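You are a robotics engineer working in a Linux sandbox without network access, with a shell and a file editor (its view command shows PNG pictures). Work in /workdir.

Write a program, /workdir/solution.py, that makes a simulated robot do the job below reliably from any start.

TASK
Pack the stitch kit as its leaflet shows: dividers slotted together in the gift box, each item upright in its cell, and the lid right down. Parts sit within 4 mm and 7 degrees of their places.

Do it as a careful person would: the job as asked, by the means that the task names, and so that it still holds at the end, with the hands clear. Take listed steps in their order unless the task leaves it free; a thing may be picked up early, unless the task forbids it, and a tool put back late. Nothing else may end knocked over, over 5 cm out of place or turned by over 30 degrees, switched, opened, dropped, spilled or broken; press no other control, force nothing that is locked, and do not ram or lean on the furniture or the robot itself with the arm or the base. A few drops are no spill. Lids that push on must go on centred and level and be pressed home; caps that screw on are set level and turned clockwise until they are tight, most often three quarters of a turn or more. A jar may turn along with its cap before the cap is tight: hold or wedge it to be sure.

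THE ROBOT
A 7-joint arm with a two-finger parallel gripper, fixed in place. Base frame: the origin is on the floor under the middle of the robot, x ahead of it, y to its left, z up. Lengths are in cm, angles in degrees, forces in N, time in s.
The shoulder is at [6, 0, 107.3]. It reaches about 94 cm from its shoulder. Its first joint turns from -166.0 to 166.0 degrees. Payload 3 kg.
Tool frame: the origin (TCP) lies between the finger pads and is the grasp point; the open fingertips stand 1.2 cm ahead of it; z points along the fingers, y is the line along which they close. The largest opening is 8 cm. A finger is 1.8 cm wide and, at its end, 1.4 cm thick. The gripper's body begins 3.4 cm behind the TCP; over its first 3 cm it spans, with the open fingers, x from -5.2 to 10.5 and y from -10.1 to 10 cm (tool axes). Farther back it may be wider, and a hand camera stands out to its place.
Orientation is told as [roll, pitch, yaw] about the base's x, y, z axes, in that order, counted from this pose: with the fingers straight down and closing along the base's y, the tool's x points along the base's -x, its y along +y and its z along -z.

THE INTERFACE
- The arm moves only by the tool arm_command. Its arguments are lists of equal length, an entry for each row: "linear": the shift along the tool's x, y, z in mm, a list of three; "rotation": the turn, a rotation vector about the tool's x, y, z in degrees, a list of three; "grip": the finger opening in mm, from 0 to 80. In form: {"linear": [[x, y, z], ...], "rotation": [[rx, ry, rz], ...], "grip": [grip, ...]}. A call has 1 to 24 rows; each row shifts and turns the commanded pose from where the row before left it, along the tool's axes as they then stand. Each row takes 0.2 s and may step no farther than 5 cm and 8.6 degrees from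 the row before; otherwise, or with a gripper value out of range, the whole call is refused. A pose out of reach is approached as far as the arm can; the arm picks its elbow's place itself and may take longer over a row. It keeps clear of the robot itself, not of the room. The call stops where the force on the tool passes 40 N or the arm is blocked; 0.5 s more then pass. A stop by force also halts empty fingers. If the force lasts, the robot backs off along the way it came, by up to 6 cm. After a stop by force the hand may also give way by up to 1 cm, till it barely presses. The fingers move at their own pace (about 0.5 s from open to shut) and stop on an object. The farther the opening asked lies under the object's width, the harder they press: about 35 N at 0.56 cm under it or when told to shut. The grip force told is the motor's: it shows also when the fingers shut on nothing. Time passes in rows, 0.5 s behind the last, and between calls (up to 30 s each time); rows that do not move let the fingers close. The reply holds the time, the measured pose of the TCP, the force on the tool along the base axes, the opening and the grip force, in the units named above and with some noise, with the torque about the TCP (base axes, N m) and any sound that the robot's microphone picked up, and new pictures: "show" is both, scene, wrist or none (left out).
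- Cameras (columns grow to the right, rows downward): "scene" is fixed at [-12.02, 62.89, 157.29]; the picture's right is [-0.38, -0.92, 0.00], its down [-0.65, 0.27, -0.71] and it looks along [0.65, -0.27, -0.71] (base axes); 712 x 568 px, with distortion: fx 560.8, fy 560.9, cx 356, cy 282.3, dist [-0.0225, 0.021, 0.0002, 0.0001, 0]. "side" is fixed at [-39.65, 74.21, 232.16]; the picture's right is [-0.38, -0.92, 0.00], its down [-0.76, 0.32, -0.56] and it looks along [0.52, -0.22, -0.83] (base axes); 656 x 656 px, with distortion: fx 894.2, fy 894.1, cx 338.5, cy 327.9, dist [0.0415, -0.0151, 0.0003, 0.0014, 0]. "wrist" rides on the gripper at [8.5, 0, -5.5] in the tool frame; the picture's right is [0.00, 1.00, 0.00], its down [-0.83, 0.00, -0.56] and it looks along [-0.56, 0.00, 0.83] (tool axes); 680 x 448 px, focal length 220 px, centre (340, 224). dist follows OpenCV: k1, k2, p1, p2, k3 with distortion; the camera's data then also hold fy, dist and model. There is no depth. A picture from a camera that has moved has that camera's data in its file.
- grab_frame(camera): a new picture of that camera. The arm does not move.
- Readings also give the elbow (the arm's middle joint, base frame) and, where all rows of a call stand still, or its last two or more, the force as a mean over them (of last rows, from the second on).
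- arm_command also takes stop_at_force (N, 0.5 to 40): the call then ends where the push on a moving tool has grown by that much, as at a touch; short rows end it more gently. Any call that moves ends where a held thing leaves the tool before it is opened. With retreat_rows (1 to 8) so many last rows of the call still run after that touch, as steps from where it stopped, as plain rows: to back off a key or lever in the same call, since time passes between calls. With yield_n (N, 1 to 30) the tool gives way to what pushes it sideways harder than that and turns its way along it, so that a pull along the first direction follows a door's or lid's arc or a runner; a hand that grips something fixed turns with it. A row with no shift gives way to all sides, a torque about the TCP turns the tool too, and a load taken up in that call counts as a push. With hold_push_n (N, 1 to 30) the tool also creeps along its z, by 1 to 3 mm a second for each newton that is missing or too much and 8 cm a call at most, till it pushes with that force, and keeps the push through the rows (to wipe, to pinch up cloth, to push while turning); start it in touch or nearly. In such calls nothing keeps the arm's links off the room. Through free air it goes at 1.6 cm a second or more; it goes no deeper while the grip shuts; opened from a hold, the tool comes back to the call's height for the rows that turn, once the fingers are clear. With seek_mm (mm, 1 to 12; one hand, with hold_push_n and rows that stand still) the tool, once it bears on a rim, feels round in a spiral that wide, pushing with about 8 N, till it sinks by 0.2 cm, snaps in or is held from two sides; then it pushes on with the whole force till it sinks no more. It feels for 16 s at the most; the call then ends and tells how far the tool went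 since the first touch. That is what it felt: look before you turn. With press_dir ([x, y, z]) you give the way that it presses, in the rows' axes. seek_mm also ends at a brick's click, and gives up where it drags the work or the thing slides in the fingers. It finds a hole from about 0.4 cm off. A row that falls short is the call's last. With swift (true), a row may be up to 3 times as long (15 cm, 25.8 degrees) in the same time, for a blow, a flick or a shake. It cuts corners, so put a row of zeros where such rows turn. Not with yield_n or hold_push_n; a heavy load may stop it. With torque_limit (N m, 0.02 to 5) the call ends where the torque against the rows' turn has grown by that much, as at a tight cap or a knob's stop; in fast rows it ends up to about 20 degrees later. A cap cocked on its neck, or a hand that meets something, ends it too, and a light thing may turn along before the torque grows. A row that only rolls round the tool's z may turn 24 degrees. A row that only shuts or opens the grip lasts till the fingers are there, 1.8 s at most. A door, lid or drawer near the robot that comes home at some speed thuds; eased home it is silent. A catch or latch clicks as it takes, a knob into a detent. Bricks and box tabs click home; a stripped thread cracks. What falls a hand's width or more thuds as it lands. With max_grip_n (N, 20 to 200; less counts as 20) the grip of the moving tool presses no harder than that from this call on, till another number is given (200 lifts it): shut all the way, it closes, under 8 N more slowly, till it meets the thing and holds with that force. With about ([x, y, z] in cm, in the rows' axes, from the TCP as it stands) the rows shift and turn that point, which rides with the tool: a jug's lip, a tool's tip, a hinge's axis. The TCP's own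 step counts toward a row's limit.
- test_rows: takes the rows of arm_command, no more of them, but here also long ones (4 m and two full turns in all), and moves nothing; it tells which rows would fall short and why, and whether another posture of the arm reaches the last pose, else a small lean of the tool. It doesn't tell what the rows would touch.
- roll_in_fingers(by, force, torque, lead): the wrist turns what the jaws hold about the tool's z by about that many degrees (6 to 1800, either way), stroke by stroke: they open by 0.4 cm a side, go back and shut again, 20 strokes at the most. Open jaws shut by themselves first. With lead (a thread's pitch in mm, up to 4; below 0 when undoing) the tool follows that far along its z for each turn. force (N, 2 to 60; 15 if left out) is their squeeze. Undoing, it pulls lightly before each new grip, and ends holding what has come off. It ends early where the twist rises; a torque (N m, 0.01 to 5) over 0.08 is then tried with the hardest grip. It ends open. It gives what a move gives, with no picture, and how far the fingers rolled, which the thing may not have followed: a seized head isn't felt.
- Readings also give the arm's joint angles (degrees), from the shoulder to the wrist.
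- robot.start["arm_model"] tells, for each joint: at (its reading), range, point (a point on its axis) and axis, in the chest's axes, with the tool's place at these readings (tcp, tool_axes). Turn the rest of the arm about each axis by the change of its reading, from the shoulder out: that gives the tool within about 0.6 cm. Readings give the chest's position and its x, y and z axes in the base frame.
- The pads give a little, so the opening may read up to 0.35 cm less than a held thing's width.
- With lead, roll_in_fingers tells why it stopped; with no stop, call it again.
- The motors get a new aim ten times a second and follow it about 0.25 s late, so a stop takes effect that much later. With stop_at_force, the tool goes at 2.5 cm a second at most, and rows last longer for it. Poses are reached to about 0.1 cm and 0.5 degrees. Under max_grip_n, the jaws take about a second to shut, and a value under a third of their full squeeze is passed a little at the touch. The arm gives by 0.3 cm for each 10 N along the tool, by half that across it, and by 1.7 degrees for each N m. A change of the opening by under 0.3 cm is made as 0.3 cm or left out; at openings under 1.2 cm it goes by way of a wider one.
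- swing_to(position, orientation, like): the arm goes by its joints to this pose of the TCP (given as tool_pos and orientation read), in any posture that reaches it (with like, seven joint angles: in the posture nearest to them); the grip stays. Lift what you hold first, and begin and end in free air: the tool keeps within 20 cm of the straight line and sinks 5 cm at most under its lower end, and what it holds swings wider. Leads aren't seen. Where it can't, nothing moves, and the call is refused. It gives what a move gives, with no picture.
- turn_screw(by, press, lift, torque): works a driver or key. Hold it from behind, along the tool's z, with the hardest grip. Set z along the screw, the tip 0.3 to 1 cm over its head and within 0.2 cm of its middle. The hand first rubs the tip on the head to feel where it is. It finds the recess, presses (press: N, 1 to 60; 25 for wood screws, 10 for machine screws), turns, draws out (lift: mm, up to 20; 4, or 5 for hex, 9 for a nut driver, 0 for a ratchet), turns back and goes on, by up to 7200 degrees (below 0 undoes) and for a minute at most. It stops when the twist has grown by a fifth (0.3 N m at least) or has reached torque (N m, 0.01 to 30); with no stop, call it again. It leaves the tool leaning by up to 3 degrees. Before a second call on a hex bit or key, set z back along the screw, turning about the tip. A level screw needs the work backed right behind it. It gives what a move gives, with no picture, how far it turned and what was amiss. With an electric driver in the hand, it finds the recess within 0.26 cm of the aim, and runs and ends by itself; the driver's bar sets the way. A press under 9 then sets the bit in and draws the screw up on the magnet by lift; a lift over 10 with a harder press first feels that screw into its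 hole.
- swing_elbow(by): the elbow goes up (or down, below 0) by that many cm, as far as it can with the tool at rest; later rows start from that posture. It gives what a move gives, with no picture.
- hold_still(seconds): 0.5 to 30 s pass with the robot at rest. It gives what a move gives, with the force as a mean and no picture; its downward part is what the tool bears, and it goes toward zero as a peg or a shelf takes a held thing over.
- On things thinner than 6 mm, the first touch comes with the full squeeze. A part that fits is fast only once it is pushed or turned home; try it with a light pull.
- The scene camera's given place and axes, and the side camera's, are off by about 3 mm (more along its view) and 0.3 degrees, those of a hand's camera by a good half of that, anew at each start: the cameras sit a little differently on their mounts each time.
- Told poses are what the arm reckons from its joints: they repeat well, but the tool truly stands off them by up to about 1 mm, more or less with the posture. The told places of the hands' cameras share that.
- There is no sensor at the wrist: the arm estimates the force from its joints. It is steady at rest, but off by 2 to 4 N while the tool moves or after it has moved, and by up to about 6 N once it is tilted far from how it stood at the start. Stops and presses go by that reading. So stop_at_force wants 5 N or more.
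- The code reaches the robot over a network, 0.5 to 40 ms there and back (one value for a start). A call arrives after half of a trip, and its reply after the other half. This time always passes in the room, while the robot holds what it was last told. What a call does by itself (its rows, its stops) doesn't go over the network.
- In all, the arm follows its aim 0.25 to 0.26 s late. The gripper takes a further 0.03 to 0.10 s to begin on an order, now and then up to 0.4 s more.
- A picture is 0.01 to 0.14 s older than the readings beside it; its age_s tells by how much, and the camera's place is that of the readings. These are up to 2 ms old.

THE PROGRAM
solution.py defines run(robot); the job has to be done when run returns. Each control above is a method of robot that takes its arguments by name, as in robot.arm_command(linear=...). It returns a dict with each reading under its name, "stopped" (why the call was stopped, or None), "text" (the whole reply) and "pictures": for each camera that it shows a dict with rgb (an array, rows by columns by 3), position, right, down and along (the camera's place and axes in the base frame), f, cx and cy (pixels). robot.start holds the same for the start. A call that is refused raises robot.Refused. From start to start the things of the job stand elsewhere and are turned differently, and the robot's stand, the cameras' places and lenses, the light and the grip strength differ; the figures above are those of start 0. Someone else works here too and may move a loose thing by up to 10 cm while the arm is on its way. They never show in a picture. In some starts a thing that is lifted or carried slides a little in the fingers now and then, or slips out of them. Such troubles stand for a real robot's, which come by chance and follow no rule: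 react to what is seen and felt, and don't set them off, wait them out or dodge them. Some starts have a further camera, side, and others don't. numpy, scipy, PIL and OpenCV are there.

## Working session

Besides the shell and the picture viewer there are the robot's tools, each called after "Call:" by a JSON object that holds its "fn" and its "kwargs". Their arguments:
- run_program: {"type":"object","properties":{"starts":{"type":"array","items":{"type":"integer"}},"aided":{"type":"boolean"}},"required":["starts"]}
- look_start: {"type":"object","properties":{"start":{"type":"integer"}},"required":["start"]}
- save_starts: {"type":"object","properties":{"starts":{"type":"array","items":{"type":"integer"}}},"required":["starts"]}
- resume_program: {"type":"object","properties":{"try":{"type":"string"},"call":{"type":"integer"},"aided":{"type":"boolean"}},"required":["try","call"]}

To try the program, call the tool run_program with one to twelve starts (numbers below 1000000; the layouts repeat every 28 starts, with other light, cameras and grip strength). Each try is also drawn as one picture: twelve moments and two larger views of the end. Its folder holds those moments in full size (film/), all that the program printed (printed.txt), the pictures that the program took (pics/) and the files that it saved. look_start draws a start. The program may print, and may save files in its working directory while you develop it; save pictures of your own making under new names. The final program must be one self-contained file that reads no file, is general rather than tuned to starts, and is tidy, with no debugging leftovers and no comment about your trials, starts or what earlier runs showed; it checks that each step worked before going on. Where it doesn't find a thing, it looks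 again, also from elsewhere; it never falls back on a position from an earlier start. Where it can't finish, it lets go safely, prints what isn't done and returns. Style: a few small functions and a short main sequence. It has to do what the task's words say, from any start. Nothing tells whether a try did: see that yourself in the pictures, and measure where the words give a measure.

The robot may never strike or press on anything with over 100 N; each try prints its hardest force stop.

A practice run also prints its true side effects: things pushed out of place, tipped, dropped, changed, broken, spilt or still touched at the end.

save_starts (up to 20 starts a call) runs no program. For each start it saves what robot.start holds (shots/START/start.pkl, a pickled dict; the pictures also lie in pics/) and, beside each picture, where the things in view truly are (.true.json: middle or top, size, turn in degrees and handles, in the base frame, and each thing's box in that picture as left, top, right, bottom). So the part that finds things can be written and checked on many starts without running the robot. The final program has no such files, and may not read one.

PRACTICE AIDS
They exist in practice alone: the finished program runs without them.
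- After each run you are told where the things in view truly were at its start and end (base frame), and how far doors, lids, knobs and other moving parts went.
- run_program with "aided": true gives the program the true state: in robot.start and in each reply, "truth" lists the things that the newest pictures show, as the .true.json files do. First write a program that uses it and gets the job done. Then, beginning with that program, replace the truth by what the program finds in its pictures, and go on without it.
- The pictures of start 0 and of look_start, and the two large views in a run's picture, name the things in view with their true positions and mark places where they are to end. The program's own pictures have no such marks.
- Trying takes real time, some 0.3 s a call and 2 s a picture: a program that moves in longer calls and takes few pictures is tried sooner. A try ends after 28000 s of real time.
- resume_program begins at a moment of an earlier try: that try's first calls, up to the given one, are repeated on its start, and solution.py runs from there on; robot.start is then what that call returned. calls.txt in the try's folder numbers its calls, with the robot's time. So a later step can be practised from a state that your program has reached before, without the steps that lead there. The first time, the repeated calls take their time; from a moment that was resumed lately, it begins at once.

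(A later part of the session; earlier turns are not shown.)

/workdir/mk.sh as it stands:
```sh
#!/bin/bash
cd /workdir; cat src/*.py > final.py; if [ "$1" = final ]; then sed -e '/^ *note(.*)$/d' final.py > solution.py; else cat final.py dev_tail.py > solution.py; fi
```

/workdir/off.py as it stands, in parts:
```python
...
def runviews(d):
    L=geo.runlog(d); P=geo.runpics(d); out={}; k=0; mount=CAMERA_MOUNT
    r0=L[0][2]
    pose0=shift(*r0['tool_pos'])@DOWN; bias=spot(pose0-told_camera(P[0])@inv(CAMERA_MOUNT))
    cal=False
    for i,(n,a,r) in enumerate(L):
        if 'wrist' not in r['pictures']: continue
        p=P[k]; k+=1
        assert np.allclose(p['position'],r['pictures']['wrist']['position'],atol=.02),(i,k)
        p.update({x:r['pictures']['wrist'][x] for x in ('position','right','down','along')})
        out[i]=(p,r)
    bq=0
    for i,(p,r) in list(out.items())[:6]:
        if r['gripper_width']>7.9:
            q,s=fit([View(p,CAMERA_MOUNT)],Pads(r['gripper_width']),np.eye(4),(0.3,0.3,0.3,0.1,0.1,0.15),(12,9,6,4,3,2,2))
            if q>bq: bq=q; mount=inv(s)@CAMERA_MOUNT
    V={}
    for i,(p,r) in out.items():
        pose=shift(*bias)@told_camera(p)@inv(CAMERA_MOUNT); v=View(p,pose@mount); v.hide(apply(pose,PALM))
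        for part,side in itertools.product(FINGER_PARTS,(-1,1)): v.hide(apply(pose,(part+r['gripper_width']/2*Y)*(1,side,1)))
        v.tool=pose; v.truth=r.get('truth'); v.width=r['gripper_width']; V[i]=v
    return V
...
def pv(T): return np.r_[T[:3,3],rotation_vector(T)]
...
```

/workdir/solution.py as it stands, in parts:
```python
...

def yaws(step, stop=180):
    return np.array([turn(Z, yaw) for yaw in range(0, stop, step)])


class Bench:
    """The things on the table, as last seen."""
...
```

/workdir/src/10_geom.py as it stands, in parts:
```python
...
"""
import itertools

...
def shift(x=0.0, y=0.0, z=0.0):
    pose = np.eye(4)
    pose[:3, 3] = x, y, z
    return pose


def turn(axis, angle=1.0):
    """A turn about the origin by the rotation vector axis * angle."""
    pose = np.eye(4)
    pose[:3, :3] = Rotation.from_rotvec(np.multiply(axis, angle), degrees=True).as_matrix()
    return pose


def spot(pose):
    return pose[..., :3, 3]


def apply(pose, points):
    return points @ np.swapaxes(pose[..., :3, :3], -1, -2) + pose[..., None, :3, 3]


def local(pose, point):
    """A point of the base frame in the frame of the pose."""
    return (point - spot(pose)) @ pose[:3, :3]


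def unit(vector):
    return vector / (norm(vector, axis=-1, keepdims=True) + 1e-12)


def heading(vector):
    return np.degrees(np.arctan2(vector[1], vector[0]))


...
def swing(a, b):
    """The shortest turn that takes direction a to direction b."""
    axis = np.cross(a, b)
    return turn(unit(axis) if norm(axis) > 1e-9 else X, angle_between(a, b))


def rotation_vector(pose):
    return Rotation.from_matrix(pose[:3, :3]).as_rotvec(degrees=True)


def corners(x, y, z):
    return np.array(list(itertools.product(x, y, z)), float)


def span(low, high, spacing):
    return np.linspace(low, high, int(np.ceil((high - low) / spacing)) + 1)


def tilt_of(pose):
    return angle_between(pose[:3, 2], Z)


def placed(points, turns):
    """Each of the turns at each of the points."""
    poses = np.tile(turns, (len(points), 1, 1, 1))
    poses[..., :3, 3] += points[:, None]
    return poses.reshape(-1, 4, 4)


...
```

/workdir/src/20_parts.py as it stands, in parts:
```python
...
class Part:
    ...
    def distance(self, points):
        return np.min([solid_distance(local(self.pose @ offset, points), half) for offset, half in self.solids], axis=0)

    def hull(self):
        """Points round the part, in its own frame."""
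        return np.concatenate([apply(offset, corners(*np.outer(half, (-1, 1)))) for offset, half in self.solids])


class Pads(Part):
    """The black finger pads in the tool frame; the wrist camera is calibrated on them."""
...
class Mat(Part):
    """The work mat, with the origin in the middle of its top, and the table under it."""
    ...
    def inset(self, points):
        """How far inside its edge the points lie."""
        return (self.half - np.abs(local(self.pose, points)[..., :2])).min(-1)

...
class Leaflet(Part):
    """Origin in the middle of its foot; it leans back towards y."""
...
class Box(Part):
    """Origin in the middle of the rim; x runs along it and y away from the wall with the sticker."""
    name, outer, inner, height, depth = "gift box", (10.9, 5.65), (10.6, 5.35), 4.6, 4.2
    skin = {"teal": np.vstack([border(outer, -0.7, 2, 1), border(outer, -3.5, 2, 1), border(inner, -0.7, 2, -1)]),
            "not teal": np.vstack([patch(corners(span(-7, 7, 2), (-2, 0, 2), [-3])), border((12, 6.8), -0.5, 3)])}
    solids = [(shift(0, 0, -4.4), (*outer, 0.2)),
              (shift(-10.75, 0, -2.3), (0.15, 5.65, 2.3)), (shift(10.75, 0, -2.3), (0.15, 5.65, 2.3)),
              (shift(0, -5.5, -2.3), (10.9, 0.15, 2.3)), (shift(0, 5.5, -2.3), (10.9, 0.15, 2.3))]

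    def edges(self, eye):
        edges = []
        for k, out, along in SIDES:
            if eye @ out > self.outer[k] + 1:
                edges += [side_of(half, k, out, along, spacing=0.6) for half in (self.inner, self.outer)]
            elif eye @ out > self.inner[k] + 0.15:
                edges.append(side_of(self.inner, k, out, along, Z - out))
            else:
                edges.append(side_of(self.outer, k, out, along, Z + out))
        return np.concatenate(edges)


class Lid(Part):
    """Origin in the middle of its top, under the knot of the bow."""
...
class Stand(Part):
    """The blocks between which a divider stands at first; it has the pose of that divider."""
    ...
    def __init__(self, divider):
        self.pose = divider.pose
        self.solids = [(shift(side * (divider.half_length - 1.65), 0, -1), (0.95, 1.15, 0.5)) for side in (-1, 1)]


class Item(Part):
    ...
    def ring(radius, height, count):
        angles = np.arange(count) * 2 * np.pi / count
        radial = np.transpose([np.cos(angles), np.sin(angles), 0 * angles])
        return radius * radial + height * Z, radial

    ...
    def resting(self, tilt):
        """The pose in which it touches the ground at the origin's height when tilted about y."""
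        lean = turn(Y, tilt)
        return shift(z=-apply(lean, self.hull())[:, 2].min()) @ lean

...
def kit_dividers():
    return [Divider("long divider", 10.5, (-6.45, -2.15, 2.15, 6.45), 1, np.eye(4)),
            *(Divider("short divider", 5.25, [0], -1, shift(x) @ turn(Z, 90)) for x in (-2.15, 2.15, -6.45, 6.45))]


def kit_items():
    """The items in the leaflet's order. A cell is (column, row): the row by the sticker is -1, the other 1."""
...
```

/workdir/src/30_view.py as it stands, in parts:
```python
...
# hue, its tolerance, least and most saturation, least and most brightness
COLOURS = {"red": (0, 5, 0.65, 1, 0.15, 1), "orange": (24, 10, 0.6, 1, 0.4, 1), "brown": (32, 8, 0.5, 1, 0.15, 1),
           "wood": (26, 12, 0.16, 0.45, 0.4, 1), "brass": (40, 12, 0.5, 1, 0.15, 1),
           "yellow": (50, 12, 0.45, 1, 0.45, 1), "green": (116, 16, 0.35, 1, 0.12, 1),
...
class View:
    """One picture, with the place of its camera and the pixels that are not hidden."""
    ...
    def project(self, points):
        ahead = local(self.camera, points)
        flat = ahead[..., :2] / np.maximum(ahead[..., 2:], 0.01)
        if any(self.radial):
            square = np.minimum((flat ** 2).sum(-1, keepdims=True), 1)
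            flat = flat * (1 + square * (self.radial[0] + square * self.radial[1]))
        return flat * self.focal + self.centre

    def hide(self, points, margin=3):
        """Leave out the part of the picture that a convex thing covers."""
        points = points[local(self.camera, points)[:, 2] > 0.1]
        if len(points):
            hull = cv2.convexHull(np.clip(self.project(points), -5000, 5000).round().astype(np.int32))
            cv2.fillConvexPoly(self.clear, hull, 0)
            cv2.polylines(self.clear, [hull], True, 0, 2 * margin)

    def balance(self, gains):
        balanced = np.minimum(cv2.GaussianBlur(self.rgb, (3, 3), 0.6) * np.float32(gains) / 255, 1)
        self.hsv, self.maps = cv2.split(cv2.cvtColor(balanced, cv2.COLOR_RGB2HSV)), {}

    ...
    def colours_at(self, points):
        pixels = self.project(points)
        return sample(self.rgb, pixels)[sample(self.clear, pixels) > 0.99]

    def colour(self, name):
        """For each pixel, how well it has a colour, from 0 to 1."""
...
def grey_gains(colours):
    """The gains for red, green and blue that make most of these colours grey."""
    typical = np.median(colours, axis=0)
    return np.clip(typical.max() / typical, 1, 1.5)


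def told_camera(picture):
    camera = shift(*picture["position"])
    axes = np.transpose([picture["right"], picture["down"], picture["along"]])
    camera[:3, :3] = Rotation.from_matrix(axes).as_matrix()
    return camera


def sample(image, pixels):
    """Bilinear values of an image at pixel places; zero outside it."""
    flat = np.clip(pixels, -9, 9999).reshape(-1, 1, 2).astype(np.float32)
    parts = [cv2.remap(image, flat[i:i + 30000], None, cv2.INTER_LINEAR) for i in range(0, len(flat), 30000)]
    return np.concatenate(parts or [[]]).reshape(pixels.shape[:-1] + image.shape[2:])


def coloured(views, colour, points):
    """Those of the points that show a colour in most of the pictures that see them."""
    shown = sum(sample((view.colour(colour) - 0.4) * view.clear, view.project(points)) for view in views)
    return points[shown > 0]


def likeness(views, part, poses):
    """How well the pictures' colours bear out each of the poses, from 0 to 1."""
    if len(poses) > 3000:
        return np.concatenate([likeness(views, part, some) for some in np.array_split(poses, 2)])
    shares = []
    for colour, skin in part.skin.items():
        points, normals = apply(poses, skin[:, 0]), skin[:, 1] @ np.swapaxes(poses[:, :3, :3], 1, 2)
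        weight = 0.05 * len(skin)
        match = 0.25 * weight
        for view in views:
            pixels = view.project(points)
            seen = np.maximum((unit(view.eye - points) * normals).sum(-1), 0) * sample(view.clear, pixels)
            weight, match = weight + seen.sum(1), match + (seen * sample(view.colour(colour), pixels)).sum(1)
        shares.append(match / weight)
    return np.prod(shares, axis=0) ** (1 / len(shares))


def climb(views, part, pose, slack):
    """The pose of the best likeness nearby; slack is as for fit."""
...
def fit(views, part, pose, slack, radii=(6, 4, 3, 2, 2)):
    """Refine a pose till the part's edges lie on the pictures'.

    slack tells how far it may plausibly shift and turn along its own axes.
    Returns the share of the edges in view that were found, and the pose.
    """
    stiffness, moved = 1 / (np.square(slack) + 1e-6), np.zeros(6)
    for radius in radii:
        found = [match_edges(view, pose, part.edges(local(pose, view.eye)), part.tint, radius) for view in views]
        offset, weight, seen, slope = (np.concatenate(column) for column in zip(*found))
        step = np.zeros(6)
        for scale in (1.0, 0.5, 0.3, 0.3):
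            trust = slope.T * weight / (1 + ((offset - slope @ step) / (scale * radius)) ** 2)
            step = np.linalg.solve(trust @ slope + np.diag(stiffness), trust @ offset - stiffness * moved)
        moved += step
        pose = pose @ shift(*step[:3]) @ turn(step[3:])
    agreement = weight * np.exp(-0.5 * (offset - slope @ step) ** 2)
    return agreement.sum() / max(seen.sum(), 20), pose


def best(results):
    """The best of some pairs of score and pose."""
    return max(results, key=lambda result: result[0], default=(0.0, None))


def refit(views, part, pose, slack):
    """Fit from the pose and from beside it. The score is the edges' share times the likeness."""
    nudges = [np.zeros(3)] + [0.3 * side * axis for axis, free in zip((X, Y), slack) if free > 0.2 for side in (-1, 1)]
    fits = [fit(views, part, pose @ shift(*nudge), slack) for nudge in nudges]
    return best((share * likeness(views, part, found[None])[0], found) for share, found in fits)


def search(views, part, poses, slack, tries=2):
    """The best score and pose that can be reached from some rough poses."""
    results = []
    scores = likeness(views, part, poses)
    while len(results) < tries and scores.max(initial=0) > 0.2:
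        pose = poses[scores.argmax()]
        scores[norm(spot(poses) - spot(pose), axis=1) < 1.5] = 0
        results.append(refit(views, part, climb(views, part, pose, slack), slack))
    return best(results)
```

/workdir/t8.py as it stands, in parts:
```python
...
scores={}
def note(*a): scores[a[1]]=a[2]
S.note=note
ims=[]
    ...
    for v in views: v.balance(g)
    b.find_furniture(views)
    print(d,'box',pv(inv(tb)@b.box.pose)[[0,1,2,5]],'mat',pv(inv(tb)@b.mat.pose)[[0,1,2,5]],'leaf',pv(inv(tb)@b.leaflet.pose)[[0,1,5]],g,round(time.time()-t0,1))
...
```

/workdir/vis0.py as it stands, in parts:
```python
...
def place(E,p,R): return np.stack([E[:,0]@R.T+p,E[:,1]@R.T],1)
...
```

View /workdir/v/a.png

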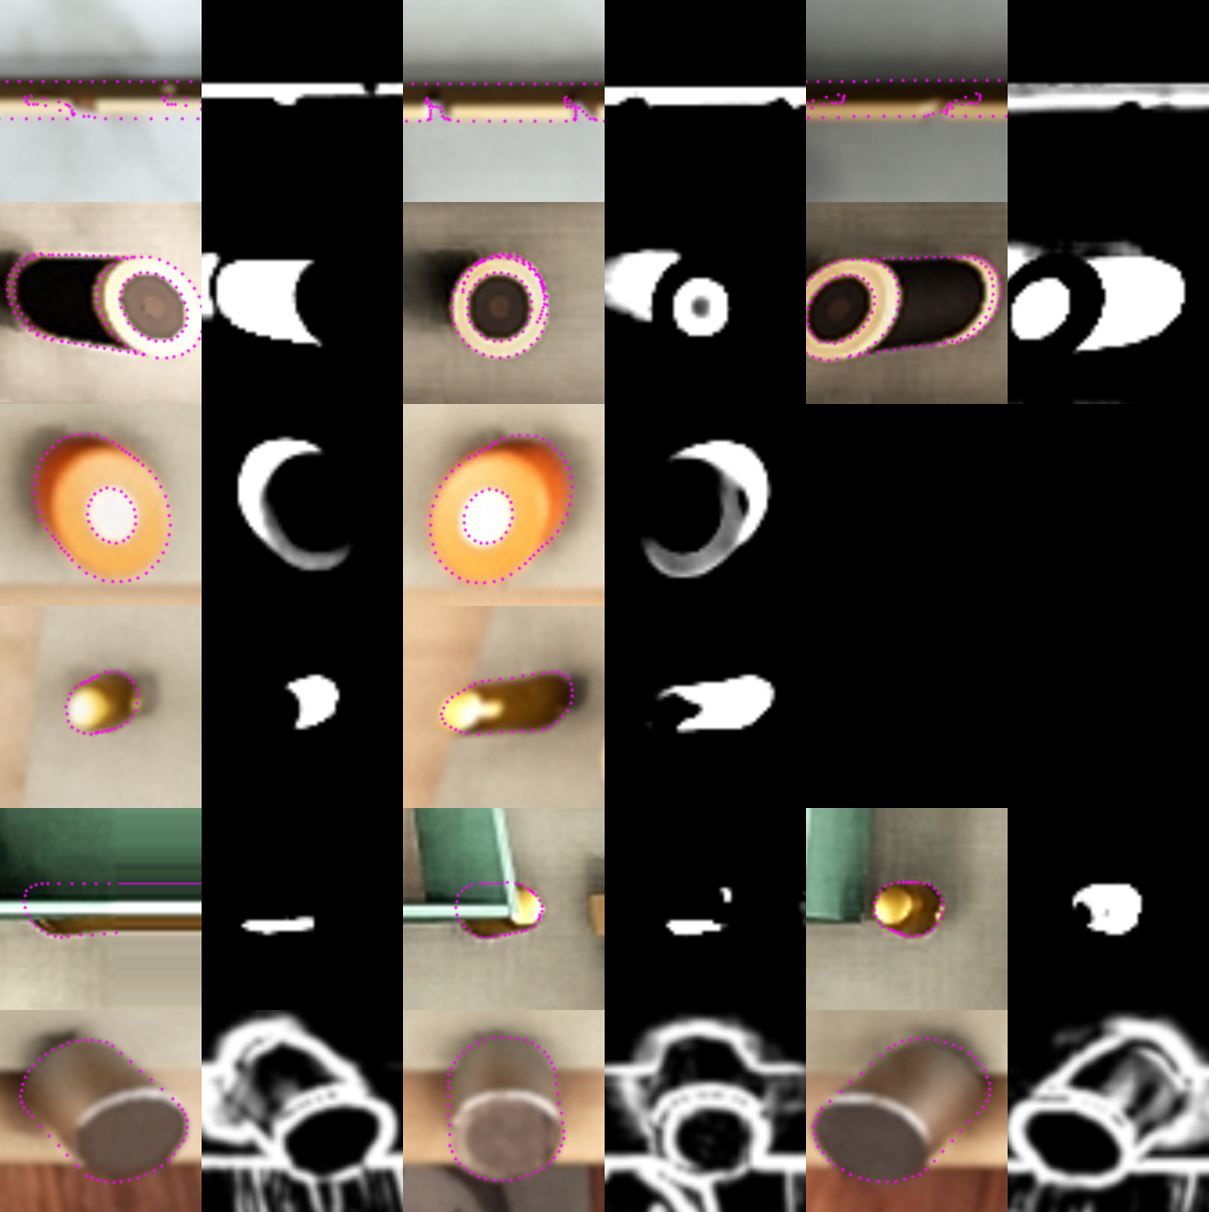

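```bash
cd /workdir && python3 - <<'EOF'
s=open('src/30_view.py').read()
s=s.replace('"orange": (24, 10, 0.6, 1, 0.4, 1)','"orange": (26, 12, 0.48, 1, 0.35, 1)')
s=s.replace('"brass": (40, 12, 0.5, 1, 0.15, 1)','"brass": (44, 14, 0.4, 1, 0.12, 1)')
a=s.index('def coloured'); b=s.index('def likeness')
s=s[:a]+'''def coloured(views, colour, points):
    """Those of the points at or beside which a colour shows in most of the pictures that see them."""
    spread = [cv2.dilate(view.colour(colour) * view.clear, np.ones((7, 7))) - 0.45 * view.clear for view in views]
    return points[sum(sample(image, view.project(points)) for image, view in zip(spread, views)) > 0]


'''+s[b:]
a=s.index('        weight = 0.05 * len(skin)'); b=s.index('    return np.prod(shares')
s=s[:a]+'''        weight = match = 1e-6
        for view in views:
            pixels = view.project(points)
            facing = np.maximum((unit(view.eye - points) * normals).sum(-1), 0)
            seen, doubt = facing * sample(view.clear, pixels), 0.15 * facing.sum(1) / len(views)
            weight = weight + seen.sum(1) + doubt
            match = match + (seen * sample(view.colour(colour), pixels)).sum(1) + 0.25 * doubt
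        shares.append(match / weight)
'''+s[b:]
s=s.replace("agreement.sum() / max(seen.sum(), 20)","agreement.sum() / max(seen.sum(), 0.5 * len(seen) / len(views))")
s=s.replace("slack, tries=2)","slack, tries=3)")
open('src/30_view.py','w').write(s)
s=open('src/20_parts.py').read()
s=s.replace('''    def hull(self):
        """Points round the part, in its own frame."""
        return np.concatenate([apply(offset, corners(*np.outer(half, (-1, 1)))) for offset, half in self.solids])
''','''    def hulls(self):
        """Points round each of the solids, in the part's own frame."""
        return [apply(offset, corners(*np.outer(half, (-1, 1)))) for offset, half in self.solids]
''')
s=s.replace('''    def hull(self):
        return np.concatenate([self.ring(self.radius, side * self.half_height, 12)[0] for side in (-1, 1)])
''','''    def hulls(self):
        return [np.concatenate([self.ring(self.radius, side * self.half_height, 12)[0] for side in (-1, 1)])]
''')
s=s.replace("apply(lean, self.hull())","apply(lean, self.hulls()[0])")
s=s.replace('''    solids = [(shift(0, 0, -4.4), (*outer, 0.2)),
              (shift(-10.75''','''    solids = [(shift(-10.75''')
s=s.replace('self.pose = divider.pose','self.pose = divider.pose')
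open('src/20_parts.py','w').write(s)
s=open('src/30_view.py').read()
s=s.replace('''    def balance(self''','''    def without(self, parts):
        """The same picture with some parts left out."""
        view = copy.copy(self)
        view.clear = self.clear.copy()
        for part in parts:
            for hull in part.hulls():
                view.hide(apply(part.pose, hull), 1)
        return view

    def balance(self''')
open('src/30_view.py','w').write(s)
s=open('src/10_geom.py').read()
s=s.replace("import itertools","import copy\nimport itertools")
s+='''

def yaws(step, stop=180):
    return np.array([turn(Z, yaw) for yaw in range(0, stop, step)])
'''
open('src/10_geom.py','w').write(s)
EOF
cat > src/40_bench.py <<'EOF'


# ---------------------------------------------------------------- where the things are

SHOULDER = np.array([6.0, 0.0, 107.3])
FOUND = 0.25    # the least score of a thing that counts as seen
ON_GROUND = np.array([0.5, 0.5, 0.03, 0, 0, 2.5])
UPRIGHT = np.array([0.4, 0.4, 0.05, 0, 0, 0])
ASKEW = np.array([0.4, 0.4, 0.4, 8, 8, 0])


class Unfinished(Exception):
    """A step of the job cannot be done."""


class Bench:
    """The things on the table, as last seen."""

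    def __init__(self):
        self.box, self.lid, self.mat, self.leaflet = Box(), Lid(), Mat(), Leaflet()
        self.dividers, self.items = kit_dividers(), kit_items()
        self.stands, self.packed = [], []

    def things(self, *but):
        things = [self.mat, self.leaflet, self.box, self.lid, *self.dividers, *self.stands, *self.items]
        return [thing for thing in things if thing.pose is not None and thing not in but]

    def clearance(self, points, *but):
        """The distance of each point from the nearest thing."""
        return np.min([thing.distance(points) for thing in self.things(*but)], axis=0)

    def seat(self, part):
        return self.box.pose @ part.seat

    def update(self, part, pose):
        """Take a part to be at a pose; what is packed in the box goes along with it."""
        if part is self.box:
            pose = pose if pose[:3, 0] @ part.pose[:3, 0] > 0 else pose @ turn(Z, 180)
            for inside in self.packed:
                inside.pose = pose @ inv(part.pose) @ inside.pose
        part.pose = pose

    def in_box(self, points):
        return (np.abs(local(self.box.pose, points)[..., :2]) < Box.outer).all(-1)

    def ground(self, points):
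        """The points, brought down to the table, the mat or the floor of the box."""
        height = self.mat.pose[2, 3] - Mat.thickness * (self.mat.inset(points) < 0)
        return np.column_stack([points[:, :2], np.where(self.in_box(points), self.box.pose[2, 3] - Box.depth, height)])

    def grid(self, spacing, margin=0):
        """Points on the ground over the mat and a margin round it."""
        return self.ground(apply(self.mat.pose, corners(*(span(-h - margin, h + margin, spacing) for h in Mat.half), [0])))

    def spot_box(self, views, around, reach, heights):
        """Search round a point for the box, before the height of the table is known."""
        across = span(-reach, reach, 2.5)
        points = around + corners(across, across, heights)
        points = points[(norm(points - SHOULDER, axis=1) < 95) & (points[:, 0] > -20)]
        score, pose = search(views, self.box, placed(points, yaws(15)), (1, 1, 1, 0, 0, 5), 4)
        if score > FOUND:
            self.box.pose = pose if pose[:3, 1] @ (spot(pose) - SHOULDER) > 0 else pose @ turn(Z, 180)
        return score > FOUND

    def spot_furniture(self, views):
        """Find the mat under the box, and the leaflet behind it."""
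        slants = np.array([turn(Z, yaw) for yaw in range(-30, 31, 6)])
        poses = self.box.pose @ placed(corners(span(-12, 12, 1.5), span(-12, 12, 1.5), [-Box.height]), slants[3:-3])
        score, self.mat.pose = search(views, self.mat, poses, (1, 1, 0, 0, 0, 1.5))
        if score < FOUND / 2:
            raise Unfinished("the mat cannot be seen")
        poses = self.mat.pose @ placed(corners(span(-30, 30, 1.5), span(17, 38, 1), [-Mat.thickness]), slants)
        pose = poses[likeness(views, self.leaflet, poses).argmax()]
        self.leaflet.pose = climb(views, self.leaflet, pose, (1, 0.7, 0, 0, 0, 3))

    def rough_poses(self, views, part):
        """The ways in which a part may rest: for each, poses at which its colour shows and their slack."""
        square, level = turn(Z, heading(self.mat.pose[:3, 0])), self.mat.pose[2, 3]
        if part is self.box:
            points = self.grid(1.5, -2) * (1, 1, 0) + (level + Box.height) * Z
            poses = placed(points[norm(points - spot(part.pose), axis=1) < 16], square @ yaws(12))
            return [(poses, ON_GROUND * (1.6, 1.6, 1, 1, 1, 1.6))]
        if part is self.lid:
            points = coloured(views, "ribbon", self.grid(1) * (1, 1, 0) + (level + Lid.height) * Z)
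            return [(placed(points, square @ yaws(10)), ON_GROUND)]
        if isinstance(part, Divider):
            return [(placed(coloured(views, "brown", self.grid(0.6) + 1.5 * Z), square @ yaws(15)), ON_GROUND)]
        points = coloured(views, part.colour, self.grid(0.5, 9) + part.half_height * Z) - part.half_height * Z
        on_edge = points[np.abs(self.mat.inset(points) + 0.3) < 1.2] * (1, 1, 0) + (level - Mat.thickness) * Z
        points = points[np.argsort(-likeness(views, part, placed(points, part.resting(0)[None])))[:400]]
        return [(placed(points, part.resting(0)[None]), UPRIGHT),
                (placed(points[::2], square @ yaws(30, 360) @ part.resting(90)), ASKEW),
                (placed(on_edge, square @ yaws(45, 360) @ part.resting(28)), ASKEW),
                (placed(points[self.in_box(points)][::2] + 2.2 * Z, yaws(90, 360) @ part.resting(20)), 2 * ASKEW)]

    def find(self, views, part):
        """Search for a part where no other known thing shows; returns the score and the pose."""
        if part is not self.box:
            views = [view.without(self.things(part, self.mat)) for view in views]
        results = [search(views, part, poses, slack) for poses, slack in self.rough_poses(views, part)]
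        return best((score * (0.85 if i else 1), pose) for i, (score, pose) in enumerate(results))

    def follow(self, views, part):
        """Measure a part again, where it was or wherever it has gone; returns whether it was seen."""
        slack = ON_GROUND if not isinstance(part, Item) else UPRIGHT if tilt_of(part.pose) < 1 else ASKEW
        score, pose = refit(views, part, part.pose, slack)
        note("follow", part.name, score, pv(inv(part.pose) @ pose))
        if score < 0.55 or part is self.box or slack is ASKEW:
            score, pose = best([(1.1 * score, pose), self.find(views, part)])
            note("   then", score, pv(inv(part.pose) @ pose))
        if score > FOUND:
            self.update(part, pose)
        return score > FOUND

    def survey(self, views, parts):
        """Search afresh for some parts; one that is not seen is left without a pose."""
        for part in parts:
            part.pose = part.pose if part is self.box else None
        for part in parts:
            score, pose = self.find(views, part)
            note("found", part.name, score, local(self.box.pose, spot(pose)) if score else "", tilt_of(pose) if score else "")
            if score > FOUND:
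                self.update(part, pose)
                if isinstance(part, Divider) and len(self.stands) < len(self.dividers):
                    self.stands.append(Stand(part))
EOF
cat > src/50_arm.py <<'EOF'


# ---------------------------------------------------------------- the arm

DOWN = turn(Y, 180)
CAMERA_MOUNT = shift(8.5, 0, -5.5) @ turn(Y, -34.22) @ turn(Z, 90)
TIP = 1.2    # the fingertips stand this far ahead of the TCP
FINGER_HULLS = [corners((-0.9, 0.9), (0, 1.4), (-0.55, 1.0)),
                np.vstack([corners((-0.9, 0.9), (0.8, 1.4), [-0.55]), corners((-1.05, 1.05), (1.0, 2.65), [-2.3])]),
                corners((-1.05, 1.05), (0, 2.65), (-3.5, -2.3))]
PALM_HULL = corners((-2, 2), (-10.2, 10.2), (-5, -3.4))
FINGER = np.vstack([corners(span(-0.9, 0.9, 0.3), span(0, 1.4, 0.28), [TIP]),
                    *(corners(span(-x, x, 0.6), (y - 1.4, y), [z]) for x, y, z in (
                        (0.9, 1.4, 0.6), (0.9, 1.4, 0), (0.9, 1.4, -0.55), (0.95, 1.7, -1), (1, 2, -1.4),
                        (1, 2.3, -1.85), (1.05, 2.65, -2.3), (1.05, 2.65, -3)))])
# the rest of the hand as balls: x, y, z and radius
BALLS = np.vstack([np.insert(points, 3, radius, axis=1) for points, radius in (
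    (corners((-1.2, 1.2), span(-9.4, 9.4, 1.2), [-4.4]), 1.1), (corners([0], span(-7.5, 7.5, 2.5), [-7.5]), 3.2),
    (corners((-4.6, -3), span(-3, 3, 1.5), [-4.7]), 0.8), (corners((6, 8, 9.8), (-1.6, 0, 1.6), [-4.8]), 0.8),
    (corners([10], (-1, 1), [-6.5]), 1.5), (corners([0], [0], span(-27, -11, 4)), 5.8))])


def hand_pose(point, yaw, lean=(0, 0, 0)):
    """The tool pointing down with the camera looking along yaw, then leant by a rotation vector."""
    return shift(*point) @ turn(lean) @ turn(Z, yaw) @ DOWN


def yaw_and_lean(pose):
    """The inverse of hand_pose, with the yaw in the range over which the wrist turns."""
    lean = swing(-Z, pose[:3, 2])
    middle = heading(spot(pose) - SHOULDER) + 45
    yaw = heading((inv(lean) @ pose @ DOWN)[:3, 0])
    return (yaw - middle + 180) % 360 - 180 + middle, rotation_vector(lean)


def wrist_of(poses):
    """Where the wrist joint is: behind the tool, and beside its axis towards the shoulder."""
    axis = poses[..., :3, 2]
    behind = spot(poses) - 20.7 * axis
    inward = SHOULDER - behind
    return behind + 8.8 * unit(inward - (inward * axis).sum(-1, keepdims=True) * axis)


def in_reach(poses):
    """Whether the arm need not stretch fully, nor turn its last joint to the end."""
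    axis, across = poses[..., :3, 2], poses[..., :3, 0]
    looking = across[..., 2:] * axis / (axis[..., 2:] - 1.001) - across
    twist = (heading(looking.T) - heading((wrist_of(poses) - SHOULDER).T) - 45 + 180) % 360 - 180
    return (norm(wrist_of(poses) - SHOULDER, axis=-1) < 70.7) & (np.abs(twist) < 138) & (axis[..., 2] < -0.4)


def path_between(start, goal, step):
    """Poses from start to goal, near enough to each other for one row each."""
    a, b = (np.hstack([spot(pose), *yaw_and_lean(pose)]) for pose in (start, goal))
    count = int(max(norm((b - a)[:3]) / step, (abs(b[3] - a[3]) + norm((b - a)[4:])) / 8.2)) + 1
    return [hand_pose(p[:3], p[3], p[4:]) for p in np.linspace(a, b, count + 1)[1:]]


def backed(hand, distance):
    """The hand drawn back upward, along its pads."""
    return shift(*distance * unit(Z - hand[2, 1] * hand[:3, 1])) @ hand


class Arm:
    """Moves the tool to poses in the base frame and takes calibrated wrist pictures."""

    def __init__(self, robot):
        self.robot, self.grip, self.mount, self.gains = robot, 8.0, CAMERA_MOUNT, None
        self.read(robot.start)
        self.aim = self.pose
        self.bias = spot(self.pose - told_camera(robot.start["pictures"]["wrist"]) @ inv(CAMERA_MOUNT))

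    def read(self, reply):
        self.reply, self.width = reply, reply["gripper_width"]
        self.pose = shift(*reply["tool_pos"])
        self.pose[:3, :3] = Rotation.from_euler("xyz", reply["orientation"], degrees=True).as_matrix() @ DOWN[:3, :3]

    def move(self, *goals, grip=None, step=4.5, rest=0, show="none", **options):
        """Go through the goals; returns whether the last was reached without a stop."""
        self.grip = self.grip if grip is None else float(np.clip(grip, 0, 8))
        poses = [self.aim]
        for goal in goals:
            poses += path_between(poses[-1], goal, step)
        rows = [inv(a) @ b for a, b in zip(poses, poses[1:])] + [np.eye(4)] * rest
        for first in range(0, len(rows), 24):
            chunk = rows[first:first + 24]
            self.read(self.robot.arm_command(
                linear=[(10 * spot(row)).tolist() for row in chunk],
                rotation=[rotation_vector(row).tolist() for row in chunk], grip=[10 * self.grip] * len(chunk),
                show=show if first + 24 >= len(rows) else "none", **options))
            if self.reply["stopped"] or any(key.startswith("out of reach") for key in self.reply):
                self.aim = self.pose
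                return False
        self.aim = poses[-1]
        return True

    def set_grip(self, opening):
        self.move(grip=opening, rest=3)

    def trim(self, goal, step=1.0, **options):
        """Go to a goal nearby, making up for what the tool stands off its aim."""
        self.aim = self.pose
        return self.move(goal, step=step, rest=2, **options)

    def touch(self, goal, force=8):
        """Go slowly towards a goal and stop at a touch; returns how far the tool is then above it."""
        self.trim(goal, 0.4, stop_at_force=force)
        return self.pose[2, 3] - goal[2, 3]

    def look(self, *goals, grip=None):
        """Go through the goals, come to rest and take a wrist picture."""
        self.move(*goals, grip=grip, rest=2, show="wrist")
        if "wrist" not in (self.reply.get("pictures") or {}):
            self.move(rest=1, show="wrist")
        picture = self.reply["pictures"]["wrist"]
        self.pose = shift(*self.bias) @ told_camera(picture) @ inv(CAMERA_MOUNT)
        view = View(picture, self.pose @ self.mount, self.gains)
        view.hide(apply(self.pose, PALM_HULL))
        for hull, side in itertools.product(FINGER_HULLS, (-1, 1)):
            view.hide(apply(self.pose, (hull + self.width / 2 * Y) * (1, side, 1)))
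        return view

    def calibrate(self):
        """Find how the camera sits on the hand from where the open pads show; returns whether they showed well."""
        self.move(grip=8, rest=3, show="wrist")
        view = View(self.reply["pictures"]["wrist"], CAMERA_MOUNT)
        share, seen_at = fit([view], Pads(self.width), np.eye(4), (0.3, 0.3, 0.3, 0.1, 0.1, 0.15), (12, 9, 6, 4, 3, 2, 2))
        note("calibrated", share, pv(seen_at))
        self.mount = inv(seen_at) @ CAMERA_MOUNT
        return share > 0.85
EOF
cat > src/60_moves.py <<'EOF'


# ---------------------------------------------------------------- looking, carrying and taking hold

SURVEY = [(-32, -5), (-20, -17), (-3, -3), (12, -20), (27, -6)]    # camera places in the frame of the box
PLAY = 0.8                                                          # how much wider than a thing the fingers open
IN_FINGERS = np.array([0.3, 0.02, 0.3, 0.1, 4, 0.1])


def grip_at(point, slant):
    """The hand in a part's frame: at a point, closing along y, its camera raised by a slant about y."""
    return shift(*point) @ turn(Y, slant) @ DOWN


class Worker:
    """The arm at the bench. load is the part in the fingers, and grip the hand's pose in that part's frame."""

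    def __init__(self, robot):
        self.arm, self.bench = Arm(robot), Bench()
        self.load = self.grip = None

    def room(self, hands, opening, *but):
        """For each hand pose, its least distance from the things; far below zero if it is out of reach."""
        room, usable = np.full(len(hands), -99.0), in_reach(hands)
        finger = FINGER + opening / 2 * Y
        points = apply(hands[usable], np.vstack([finger, finger * (1, -1, 1), BALLS[:, :3]]))
        points = np.concatenate([points, wrist_of(hands[usable])[:, None]], axis=1)
        radii = np.concatenate([np.zeros(2 * len(finger)), BALLS[:, 3], [7]])
        room[usable] = (self.bench.clearance(points, self.load, *but) - radii).min(1)
        return room

    def first_free(self, hands, opening, margin):
        """The first of some hand poses that leaves a margin, or None."""
        for some in np.array_split(hands, len(hands) // 40 + 1):
            free = self.room(some, opening) > margin
            if free.any():
                return some[free.argmax()]
        return None

    def route(self, goal):
        """Poses that lead to a goal high enough to clear the box, and round the leaflet."""
        def raised(hand):
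            points = [FINGER, BALLS[:, :3] + BALLS[:, 3:] * -hand[2, :3]]
            if self.load is not None:
                points += [apply(inv(self.grip), hull) for hull in self.load.hulls()]
            lowest = apply(hand, np.vstack(points))[:, 2].min()
            return shift(z=max(0, self.bench.box.pose[2, 3] + 2.2 - lowest)) @ hand

        start, end = raised(self.arm.aim), raised(goal)
        inward = shift(*12 * unit((SHOULDER - spot(self.bench.box.pose)) * (1, 1, 0)))
        routes = [[start, end], [start, inward @ start, end], [start, inward @ end, end],
                  [start, inward @ start, inward @ end, end]]
        rooms = [self.room(np.array(sum((path_between(a, b, 4) for a, b in zip(poses, poses[1:])), [])), 0)
                 for poses in routes]
        return routes[np.argmax([min(room[room > -99].min(initial=1), 1) for room in rooms])] + [goal]

    def look(self, hand, grip=None):
        return self.arm.look(*self.route(hand), grip=grip)

    def look_down(self, point, height, leans=(0, -15)):
        """A picture from above a point, or from as near there as the hand can get."""
        ahead, inward = heading(self.bench.box.pose[:3, 1]), unit((SHOULDER - point) * (1, 1, 0))
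        turns = np.array([turn(Z, ahead + yaw) @ turn(Y, lean) @ DOWN @ shift(*-spot(CAMERA_MOUNT))
                          for lean in leans for yaw in (0, 45, -45, 90, -80, 135, 170)])
        eyes = point + height * Z + np.outer((0.12 * height, 0.12 * height + 3, 8, 13, 20), inward)
        hand = self.first_free(placed(eyes, turns), 8, 1)
        if hand is None:
            raise Unfinished("the camera cannot be brought there")
        view = self.look(hand, None if self.load else 8)
        return view.without([self.carried()] if self.load else [])

    def carried(self):
        self.load.pose = self.arm.pose @ inv(self.grip)
        return self.load

    def survey_views(self, turn_of_look=0):
        """Pictures of the whole bench; each turn takes them from other places."""
        bench, aside = self.bench, 5 * np.array([np.sin(2.1 * turn_of_look), np.cos(2.1 * turn_of_look) - 1])
        frame = bench.box.pose if bench.mat.pose is None else bench.mat.pose @ shift(0, 1.6, Box.height)
        return [self.look_down(spot(frame @ shift(*(place + aside))), 23, (20, 0)) for place in SURVEY]

    def look_for(self, part):
        """Survey the bench till a part is found, and take in where the other loose things are now."""
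        bench = self.bench
        for turn_of_look in (1, 2, 0):
            views = self.survey_views(turn_of_look)
            loose = [bench.lid, *bench.dividers, *bench.items]
            bench.survey(views, [bench.box] + [other for other in loose if other not in (*bench.packed, self.load)])
            if part.pose is not None:
                return
        raise Unfinished(f"the {part.name} cannot be found")

    def take(self, part, plan):
        """Take hold of a part and lift it. plan gives the turn about the part's z, and the grip after that turn."""
        arm, bench, opening = self.arm, self.bench, part.thickness + PLAY
        for _ in range(7):
            if part.pose is None:
                self.look_for(part)
            spin, grip, askew = plan(part)
            part.pose = expected = part.pose @ spin
            if not bench.follow([self.look(backed(expected @ askew @ grip, 6), 8)], part):
                part.pose = None
                continue
            part.pose = nearest_alike(part, expected)
            hand = part.pose @ askew @ grip
            if norm(spot(part.pose - expected)) > 0.8 or self.room(hand[None], opening, part)[0] < -0.15:
                continue
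            arm.move(backed(hand, 5), grip=opening)
            arm.move(backed(hand, 3.2), rest=2)
            short = arm.touch(hand, 10)
            if short < 0.35:
                arm.set_grip(0)
            note("take", part.name, short, arm.width, pv(grip @ DOWN))
            if short < 0.35 and self.holds(part):
                held = inv(arm.pose) @ part.pose
                held = swing(held[:3, 1], Y) @ held
                self.load, self.grip = part, inv(shift(y=-held[1, 3]) @ held)
                bench.packed = [other for other in bench.packed if other is not part]
                arm.move(shift(z=3.5) @ arm.aim, step=1.2)
                return
            arm.move(grip=opening, rest=2)
            arm.move(backed(arm.aim, 5), step=2)
        raise Unfinished(f"the {part.name} cannot be taken")

    def holds(self, part):
        return max(0.1, part.thickness - 0.7) < self.arm.width < part.thickness + 0.2

    def check_load(self, view):
        """See whether the load is still held, and how it has slid; returns whether it is."""
        part = self.carried()
        if not self.holds(part):
            note("SLIPPED", part.name)
            self.load = part.pose = None
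            return False
        if not isinstance(part, Divider):
            as_taken = fit([view], part, part.pose, IN_FINGERS / 6)
            slid = refit([view], part, climb([view], part, part.pose, IN_FINGERS), IN_FINGERS)
            as_taken = as_taken[0] * likeness([view], part, as_taken[1][None])[0], as_taken[1]
            pose = best([(1.12 * as_taken[0], as_taken[1]), slid])[1]
            note("held", as_taken[0], pv(inv(part.pose) @ as_taken[1]), slid[0], pv(inv(part.pose) @ slid[1]))
            self.grip = inv(pose) @ self.arm.pose
        return True

    def bring(self, place):
        """Carry the load to a hand pose by the box, which place gives, till a picture there shows the box unmoved.

        Returns whether the load is still held.
        """
        bench = self.bench
        for _ in range(5):
            view, before = self.look(place()), bench.box.pose
            if not self.check_load(view):
                return False
            if not bench.follow([view.without([self.carried()])], bench.box):
                self.look_for(bench.box)
            elif norm(spot(bench.box.pose - before)) < 0.6:
                return True
        raise Unfinished("the box does not stay in view")

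    def let_go(self, extra=0.55):
        """Open a little and draw the fingers off; the part is taken to be where it was held."""
        self.carried()
        self.arm.set_grip(self.arm.width + extra)
        self.load = None
        self.arm.move(backed(self.arm.aim, 3), step=1)

    def parking(self, item, grip):
        """A hand pose that stands an item on a free spot of the mat, as upright as the grip allows, and its tilt."""
        bench = self.bench
        points = bench.grid(2, -5)
        free = np.minimum(bench.clearance(points + 1.5 * Z, item, bench.mat), 7) * ~bench.in_box(points)
        points = points[np.argsort(np.abs(norm(points - SHOULDER, axis=1) - 66) / 10 - free)[:9:4]]
        for tilt in (0, 6, 12, 18, 24, 90):
            poses = placed(points, yaws(30, 360) @ item.resting(tilt * np.sign(grip[0, 2])))
            rooms = self.room(poses @ grip, item.thickness + 2, item)
            if rooms.max() > 0.3:
                return poses[np.argmax(np.minimum(rooms, 2) - np.abs(poses[:, 2, 3]) * 0)] @ grip, tilt
        return None, 180

    def park(self):
        """Stand the item that is held on the mat."""
        item, arm = self.load, self.arm
        for _ in range(2):
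            hand, tilt = self.parking(item, self.grip)
            if hand is None:
                raise Unfinished(f"there is no room to put down the {item.name}")
            if not self.check_load(self.look(shift(z=4) @ hand)):
                return
        hand, tilt = self.parking(item, self.grip)
        arm.move(shift(z=1) @ hand, rest=2)
        short = arm.touch(shift(z=-0.15) @ hand, 6)
        note("park", item.name, tilt, short)
        self.let_go(2)
        if tilt < 45:
            item.pose = shift(*self.bench.ground(spot(item.pose)[None])[0]) @ item.resting(0)


def nearest_alike(part, pose):
    """The part's pose, turned about its own axis in a way that changes nothing, to be most like another pose."""
    turns = part.pose @ (yaws(1, 360) if isinstance(part, Item) else yaws(180, 360))
    if "cream" in part.skin:
        turns = np.concatenate([turns, turns @ turn(X, 180)])
    return turns[np.argmax((turns[:, :3, :3] * pose[:3, :3]).sum((1, 2)))]
EOF
cat > src/70_job.py <<'EOF'


# ---------------------------------------------------------------- the steps of the job

SLANTS = (0, -8, 8, -16, 16)
STRAIGHT = np.eye(4)


def look_round(worker, robot):
    """Find the box in the room's cameras, then everything on the bench in the wrist camera."""
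    arm, bench = worker.arm, worker.bench
    views = [View(picture) for name, picture in robot.start["pictures"].items() if name != "wrist"]
    others = ([arm.look(turn(Z, yaw) @ hand_pose((50, 0, 118), 0))] for yaw in (45, 0, -45, 90))
    if not any(bench.spot_box(some, 80 * Z, 100, [0]) for some in itertools.chain([views[:1], views], others)):
        raise Unfinished("the box cannot be found")
    for x in (0, -12, 12):
        arm.move(bench.box.pose @ hand_pose((x, -8, 17), 90, (-20, 0, 0)))
        if arm.calibrate():
            break
    views = worker.survey_views()
    if not bench.spot_box(views, spot(bench.box.pose), 12.5, (-3, 0, 3)):
        raise Unfinished("the box cannot be found")
    beside_box = apply(bench.box.pose, corners((-22, -19, -16, 16), span(-12, 10, 2), [-Box.height]))
    arm.gains = grey_gains(np.concatenate([view.colours_at(beside_box) for view in views]))
    for view in views:
        view.balance(arm.gains)
    bench.spot_furniture(views)
    note("box", pv(bench.box.pose), "mat", pv(inv(bench.box.pose) @ bench.mat.pose), "leaflet", pv(inv(bench.box.pose) @ bench.leaflet.pose), arm.gains)
    bench.survey(views, [bench.lid, *bench.dividers, *bench.items])


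def inspect(worker, part, slack):
    """Look straight down at a part's seat; returns whether the part shows there, and its pose in the seat's frame."""
    bench = worker.bench
    aside = 3 * bench.seat(part)[:3, 1] * isinstance(part, Divider)
    view = worker.look_down(spot(bench.seat(part)) + aside, 14)
    bench.follow([view], bench.box)
    score, pose = refit([view], part, bench.seat(part), slack)
    note("inspect", part.name, score, pv(inv(bench.seat(part)) @ pose))
    part.pose = pose
    return score > FOUND, inv(bench.seat(part)) @ pose


def divider_plan(worker, divider):
    """The long divider is held in the middle, a short one beside its slot."""
    offsets = (0,) if divider.half_length > 6 else (2.6, -2.6)
    for slant, offset in itertools.product(SLANTS, offsets):
        grip = grip_at((offset, 0, 1.3), slant)
        rooms = worker.room(divider.pose @ yaws(180, 360) @ grip, divider.thickness + PLAY, divider)
        if rooms.max() > 0.1 and divider_seat(worker, divider, grip) is not None:
            return yaws(180, 360)[np.argmax(rooms)], grip, STRAIGHT
    raise Unfinished(f"the {divider.name} is out of reach")


def divider_seat(worker, part, grip):
    """The part's seat, turned end for end if the hand needs that; None if the hand cannot get there."""
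    seats = worker.bench.seat(part) @ yaws(180, 360)
    usable = in_reach(seats @ grip) & in_reach(seats @ turn(Z, 22) @ grip) & (worker.room(seats @ grip, 1.2, part) > 0)
    return seats[usable.argmax()] if usable.any() else None


def slot_in(worker, divider):
    """Lower the held divider askew between the walls, square it, and push it down; returns whether it got there."""
    arm = worker.arm

    def hand(height, yaw=0):
        seat = divider_seat(worker, divider, worker.grip)
        if seat is None:
            raise Unfinished("the box is out of reach")
        return seat @ shift(z=height) @ turn(Z, yaw) @ worker.grip

    entered = 2.5 if divider.half_length > 6 else 3.55
    if not worker.bring(lambda: hand(5.4, 22)) or arm.touch(hand(entered, 22)) > 0.25:
        return False
    view = arm.look(hand(entered))
    if not worker.check_load(view) or not worker.bench.follow([view.without([worker.carried()])], worker.bench.box):
        return False
    arm.trim(hand(entered - 0.2))
    short = arm.touch(hand(-0.2))
    if 0.45 < short < 1.7:
        short = arm.touch(hand(-0.2), 18)
    note("slot", short, pv(inv(hand(0)) @ arm.pose))
    return short < 0.6


def pack_divider(worker, divider):
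    arm, bench = worker.arm, worker.bench
    for _ in range(4):
        worker.take(divider, lambda part: divider_plan(worker, part))
        stand = divider.pose
        if slot_in(worker, divider):
            worker.let_go(1.0)
            seen, error = inspect(worker, divider, (0.2, 0.2, 0.2, 2, 1, 1))
            if seen and norm(spot(error)) < 0.35 and tilt_of(error) < 5:
                bench.packed.append(divider)
                return
            divider.pose = divider.pose if seen else None
        elif worker.load:
            arm.move(shift(z=3) @ arm.aim, step=1)
            arm.move(*worker.route(stand @ shift(z=2) @ worker.grip), rest=2)
            arm.touch(stand @ worker.grip)
            worker.let_go(1.0)
            divider.pose = stand
    raise Unfinished(f"the {divider.name} does not go in")


def top_grip(item, slant):
    """The fingers take just the top of an item, as they cannot follow it into its cell."""
    return grip_at((0, 0, item.half_height + TIP - (1.0 if item.radius < 1 else 0.75)), slant)


def release_pose(worker, item, grip):
    """The lowest hand pose over an item's seat at which the fingers can open, or None."""
    turns = np.array([turn(Z, yaw) for yaw in (90, 0, 180, 270)])
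    hands = worker.bench.seat(item) @ placed(np.outer(span(0.1, 3.4, 0.1), Z), turns) @ grip
    free = worker.room(hands, item.thickness + 0.45, item) > 0.12
    return hands[free.argmax()] if free.any() else None


def item_plan(worker, item):
    """Take an upright item by its top if that serves; else in the way that stands it best on the mat."""
    if "cream" in item.skin and item.pose[2, 2] < 0.5:    # a spool's ends are alike; it has toppled off the mat's edge
        further = worker.bench.mat.inset(apply(item.pose, np.outer((1, -1), Z)))
        item.pose = item.pose @ turn(X, 180 * (further[0] > further[1] if item.pose[2, 2] > -0.5 else 1))
    spins, opening = yaws(15, 360), item.thickness + PLAY
    spins = inv(item.pose) @ shift(*spot(item.pose)) @ turn(Z, heading(item.pose[:3, 2] + 1e-3 * worker.bench.box.pose[:3, 0])) @ turn(Y, tilt_of(item.pose)) @ spins
    options = []
    for slant in SLANTS if tilt_of(item.pose) < 4 else ():
        grip = top_grip(item, slant)
        rooms = worker.room(item.pose @ spins @ grip, opening, item)
        if rooms.max() > -0.1 and release_pose(worker, item, grip) is not None:
            ease = np.minimum(rooms, 0.8) - 0.1 * (item.pose @ spins)[:, :2, 0] @ unit(SHOULDER - spot(item.pose))[:2]
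            options.append((abs(slant) / 4 + 40 * max(0.25 - rooms.max(), 0), spins[ease.argmax()], grip))
            if options[-1][0] < 1:
                break
    if not options:
        for slant, rise in itertools.product(range(-130, 131, 7), (0.2, 0.7, 1.2)):
            grip = grip_at((0, 0, min(rise * max(item.half_height, 1.1), item.half_height + 0.2)), slant)
            hands = item.pose @ spins @ grip
            rooms = worker.room(hands, opening, item) - 3 * np.abs(hands[:, 2, 1] * (tilt_of(item.pose) > 45))
            if rooms.max() > 0.1:
                cost = worker.parking(item, grip)[1] + abs(slant) / 7 + 4 * rise + 20 * max(0.4 - rooms.max(), 0)
                options.append((10 + cost, spins[rooms.argmax()], grip))
    if not options:
        raise Unfinished(f"the fingers cannot get at the {item.name}")
    cost, spin, grip = min(options, key=lambda option: option[0])
    note("plan", item.name, cost, len(options))
    worker.direct = cost < 10 or not len(options) or any(np.allclose(grip, top_grip(item, slant)) for slant in SLANTS)
    return spin, grip, STRAIGHT


def drop_in(worker, item):
    """Lower the held item into its cell as far as the fingers go, and let it down."""
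    def hand():
        pose = release_pose(worker, item, worker.grip)
        if pose is None:
            raise Unfinished(f"the {item.name}'s cell is out of reach")
        return pose

    def hover():
        pose = hand()
        return shift(z=worker.bench.box.pose[2, 3] + 1.2 + item.half_height - (pose @ inv(worker.grip))[2, 3]) @ pose

    if worker.bring(hover):
        worker.arm.trim(hover())
        short = worker.arm.touch(hand())
        note("drop", item.name, short, pv(inv(worker.bench.seat(item)) @ worker.carried().pose))
        if short < 0.5:
            worker.let_go()
            return True
        worker.arm.move(hover(), step=1)
        worker.park()
    return False


def nudge(worker, item):
    """Slide a low item to its seat with the shut fingertips on its top."""
    arm, bench = worker.arm, worker.bench
    way = (spot(bench.seat(item)) - spot(item.pose)) * (1, 1, 0)
    start = shift(*spot(item.pose) - 0.5 * way + (item.half_height + TIP) * Z)
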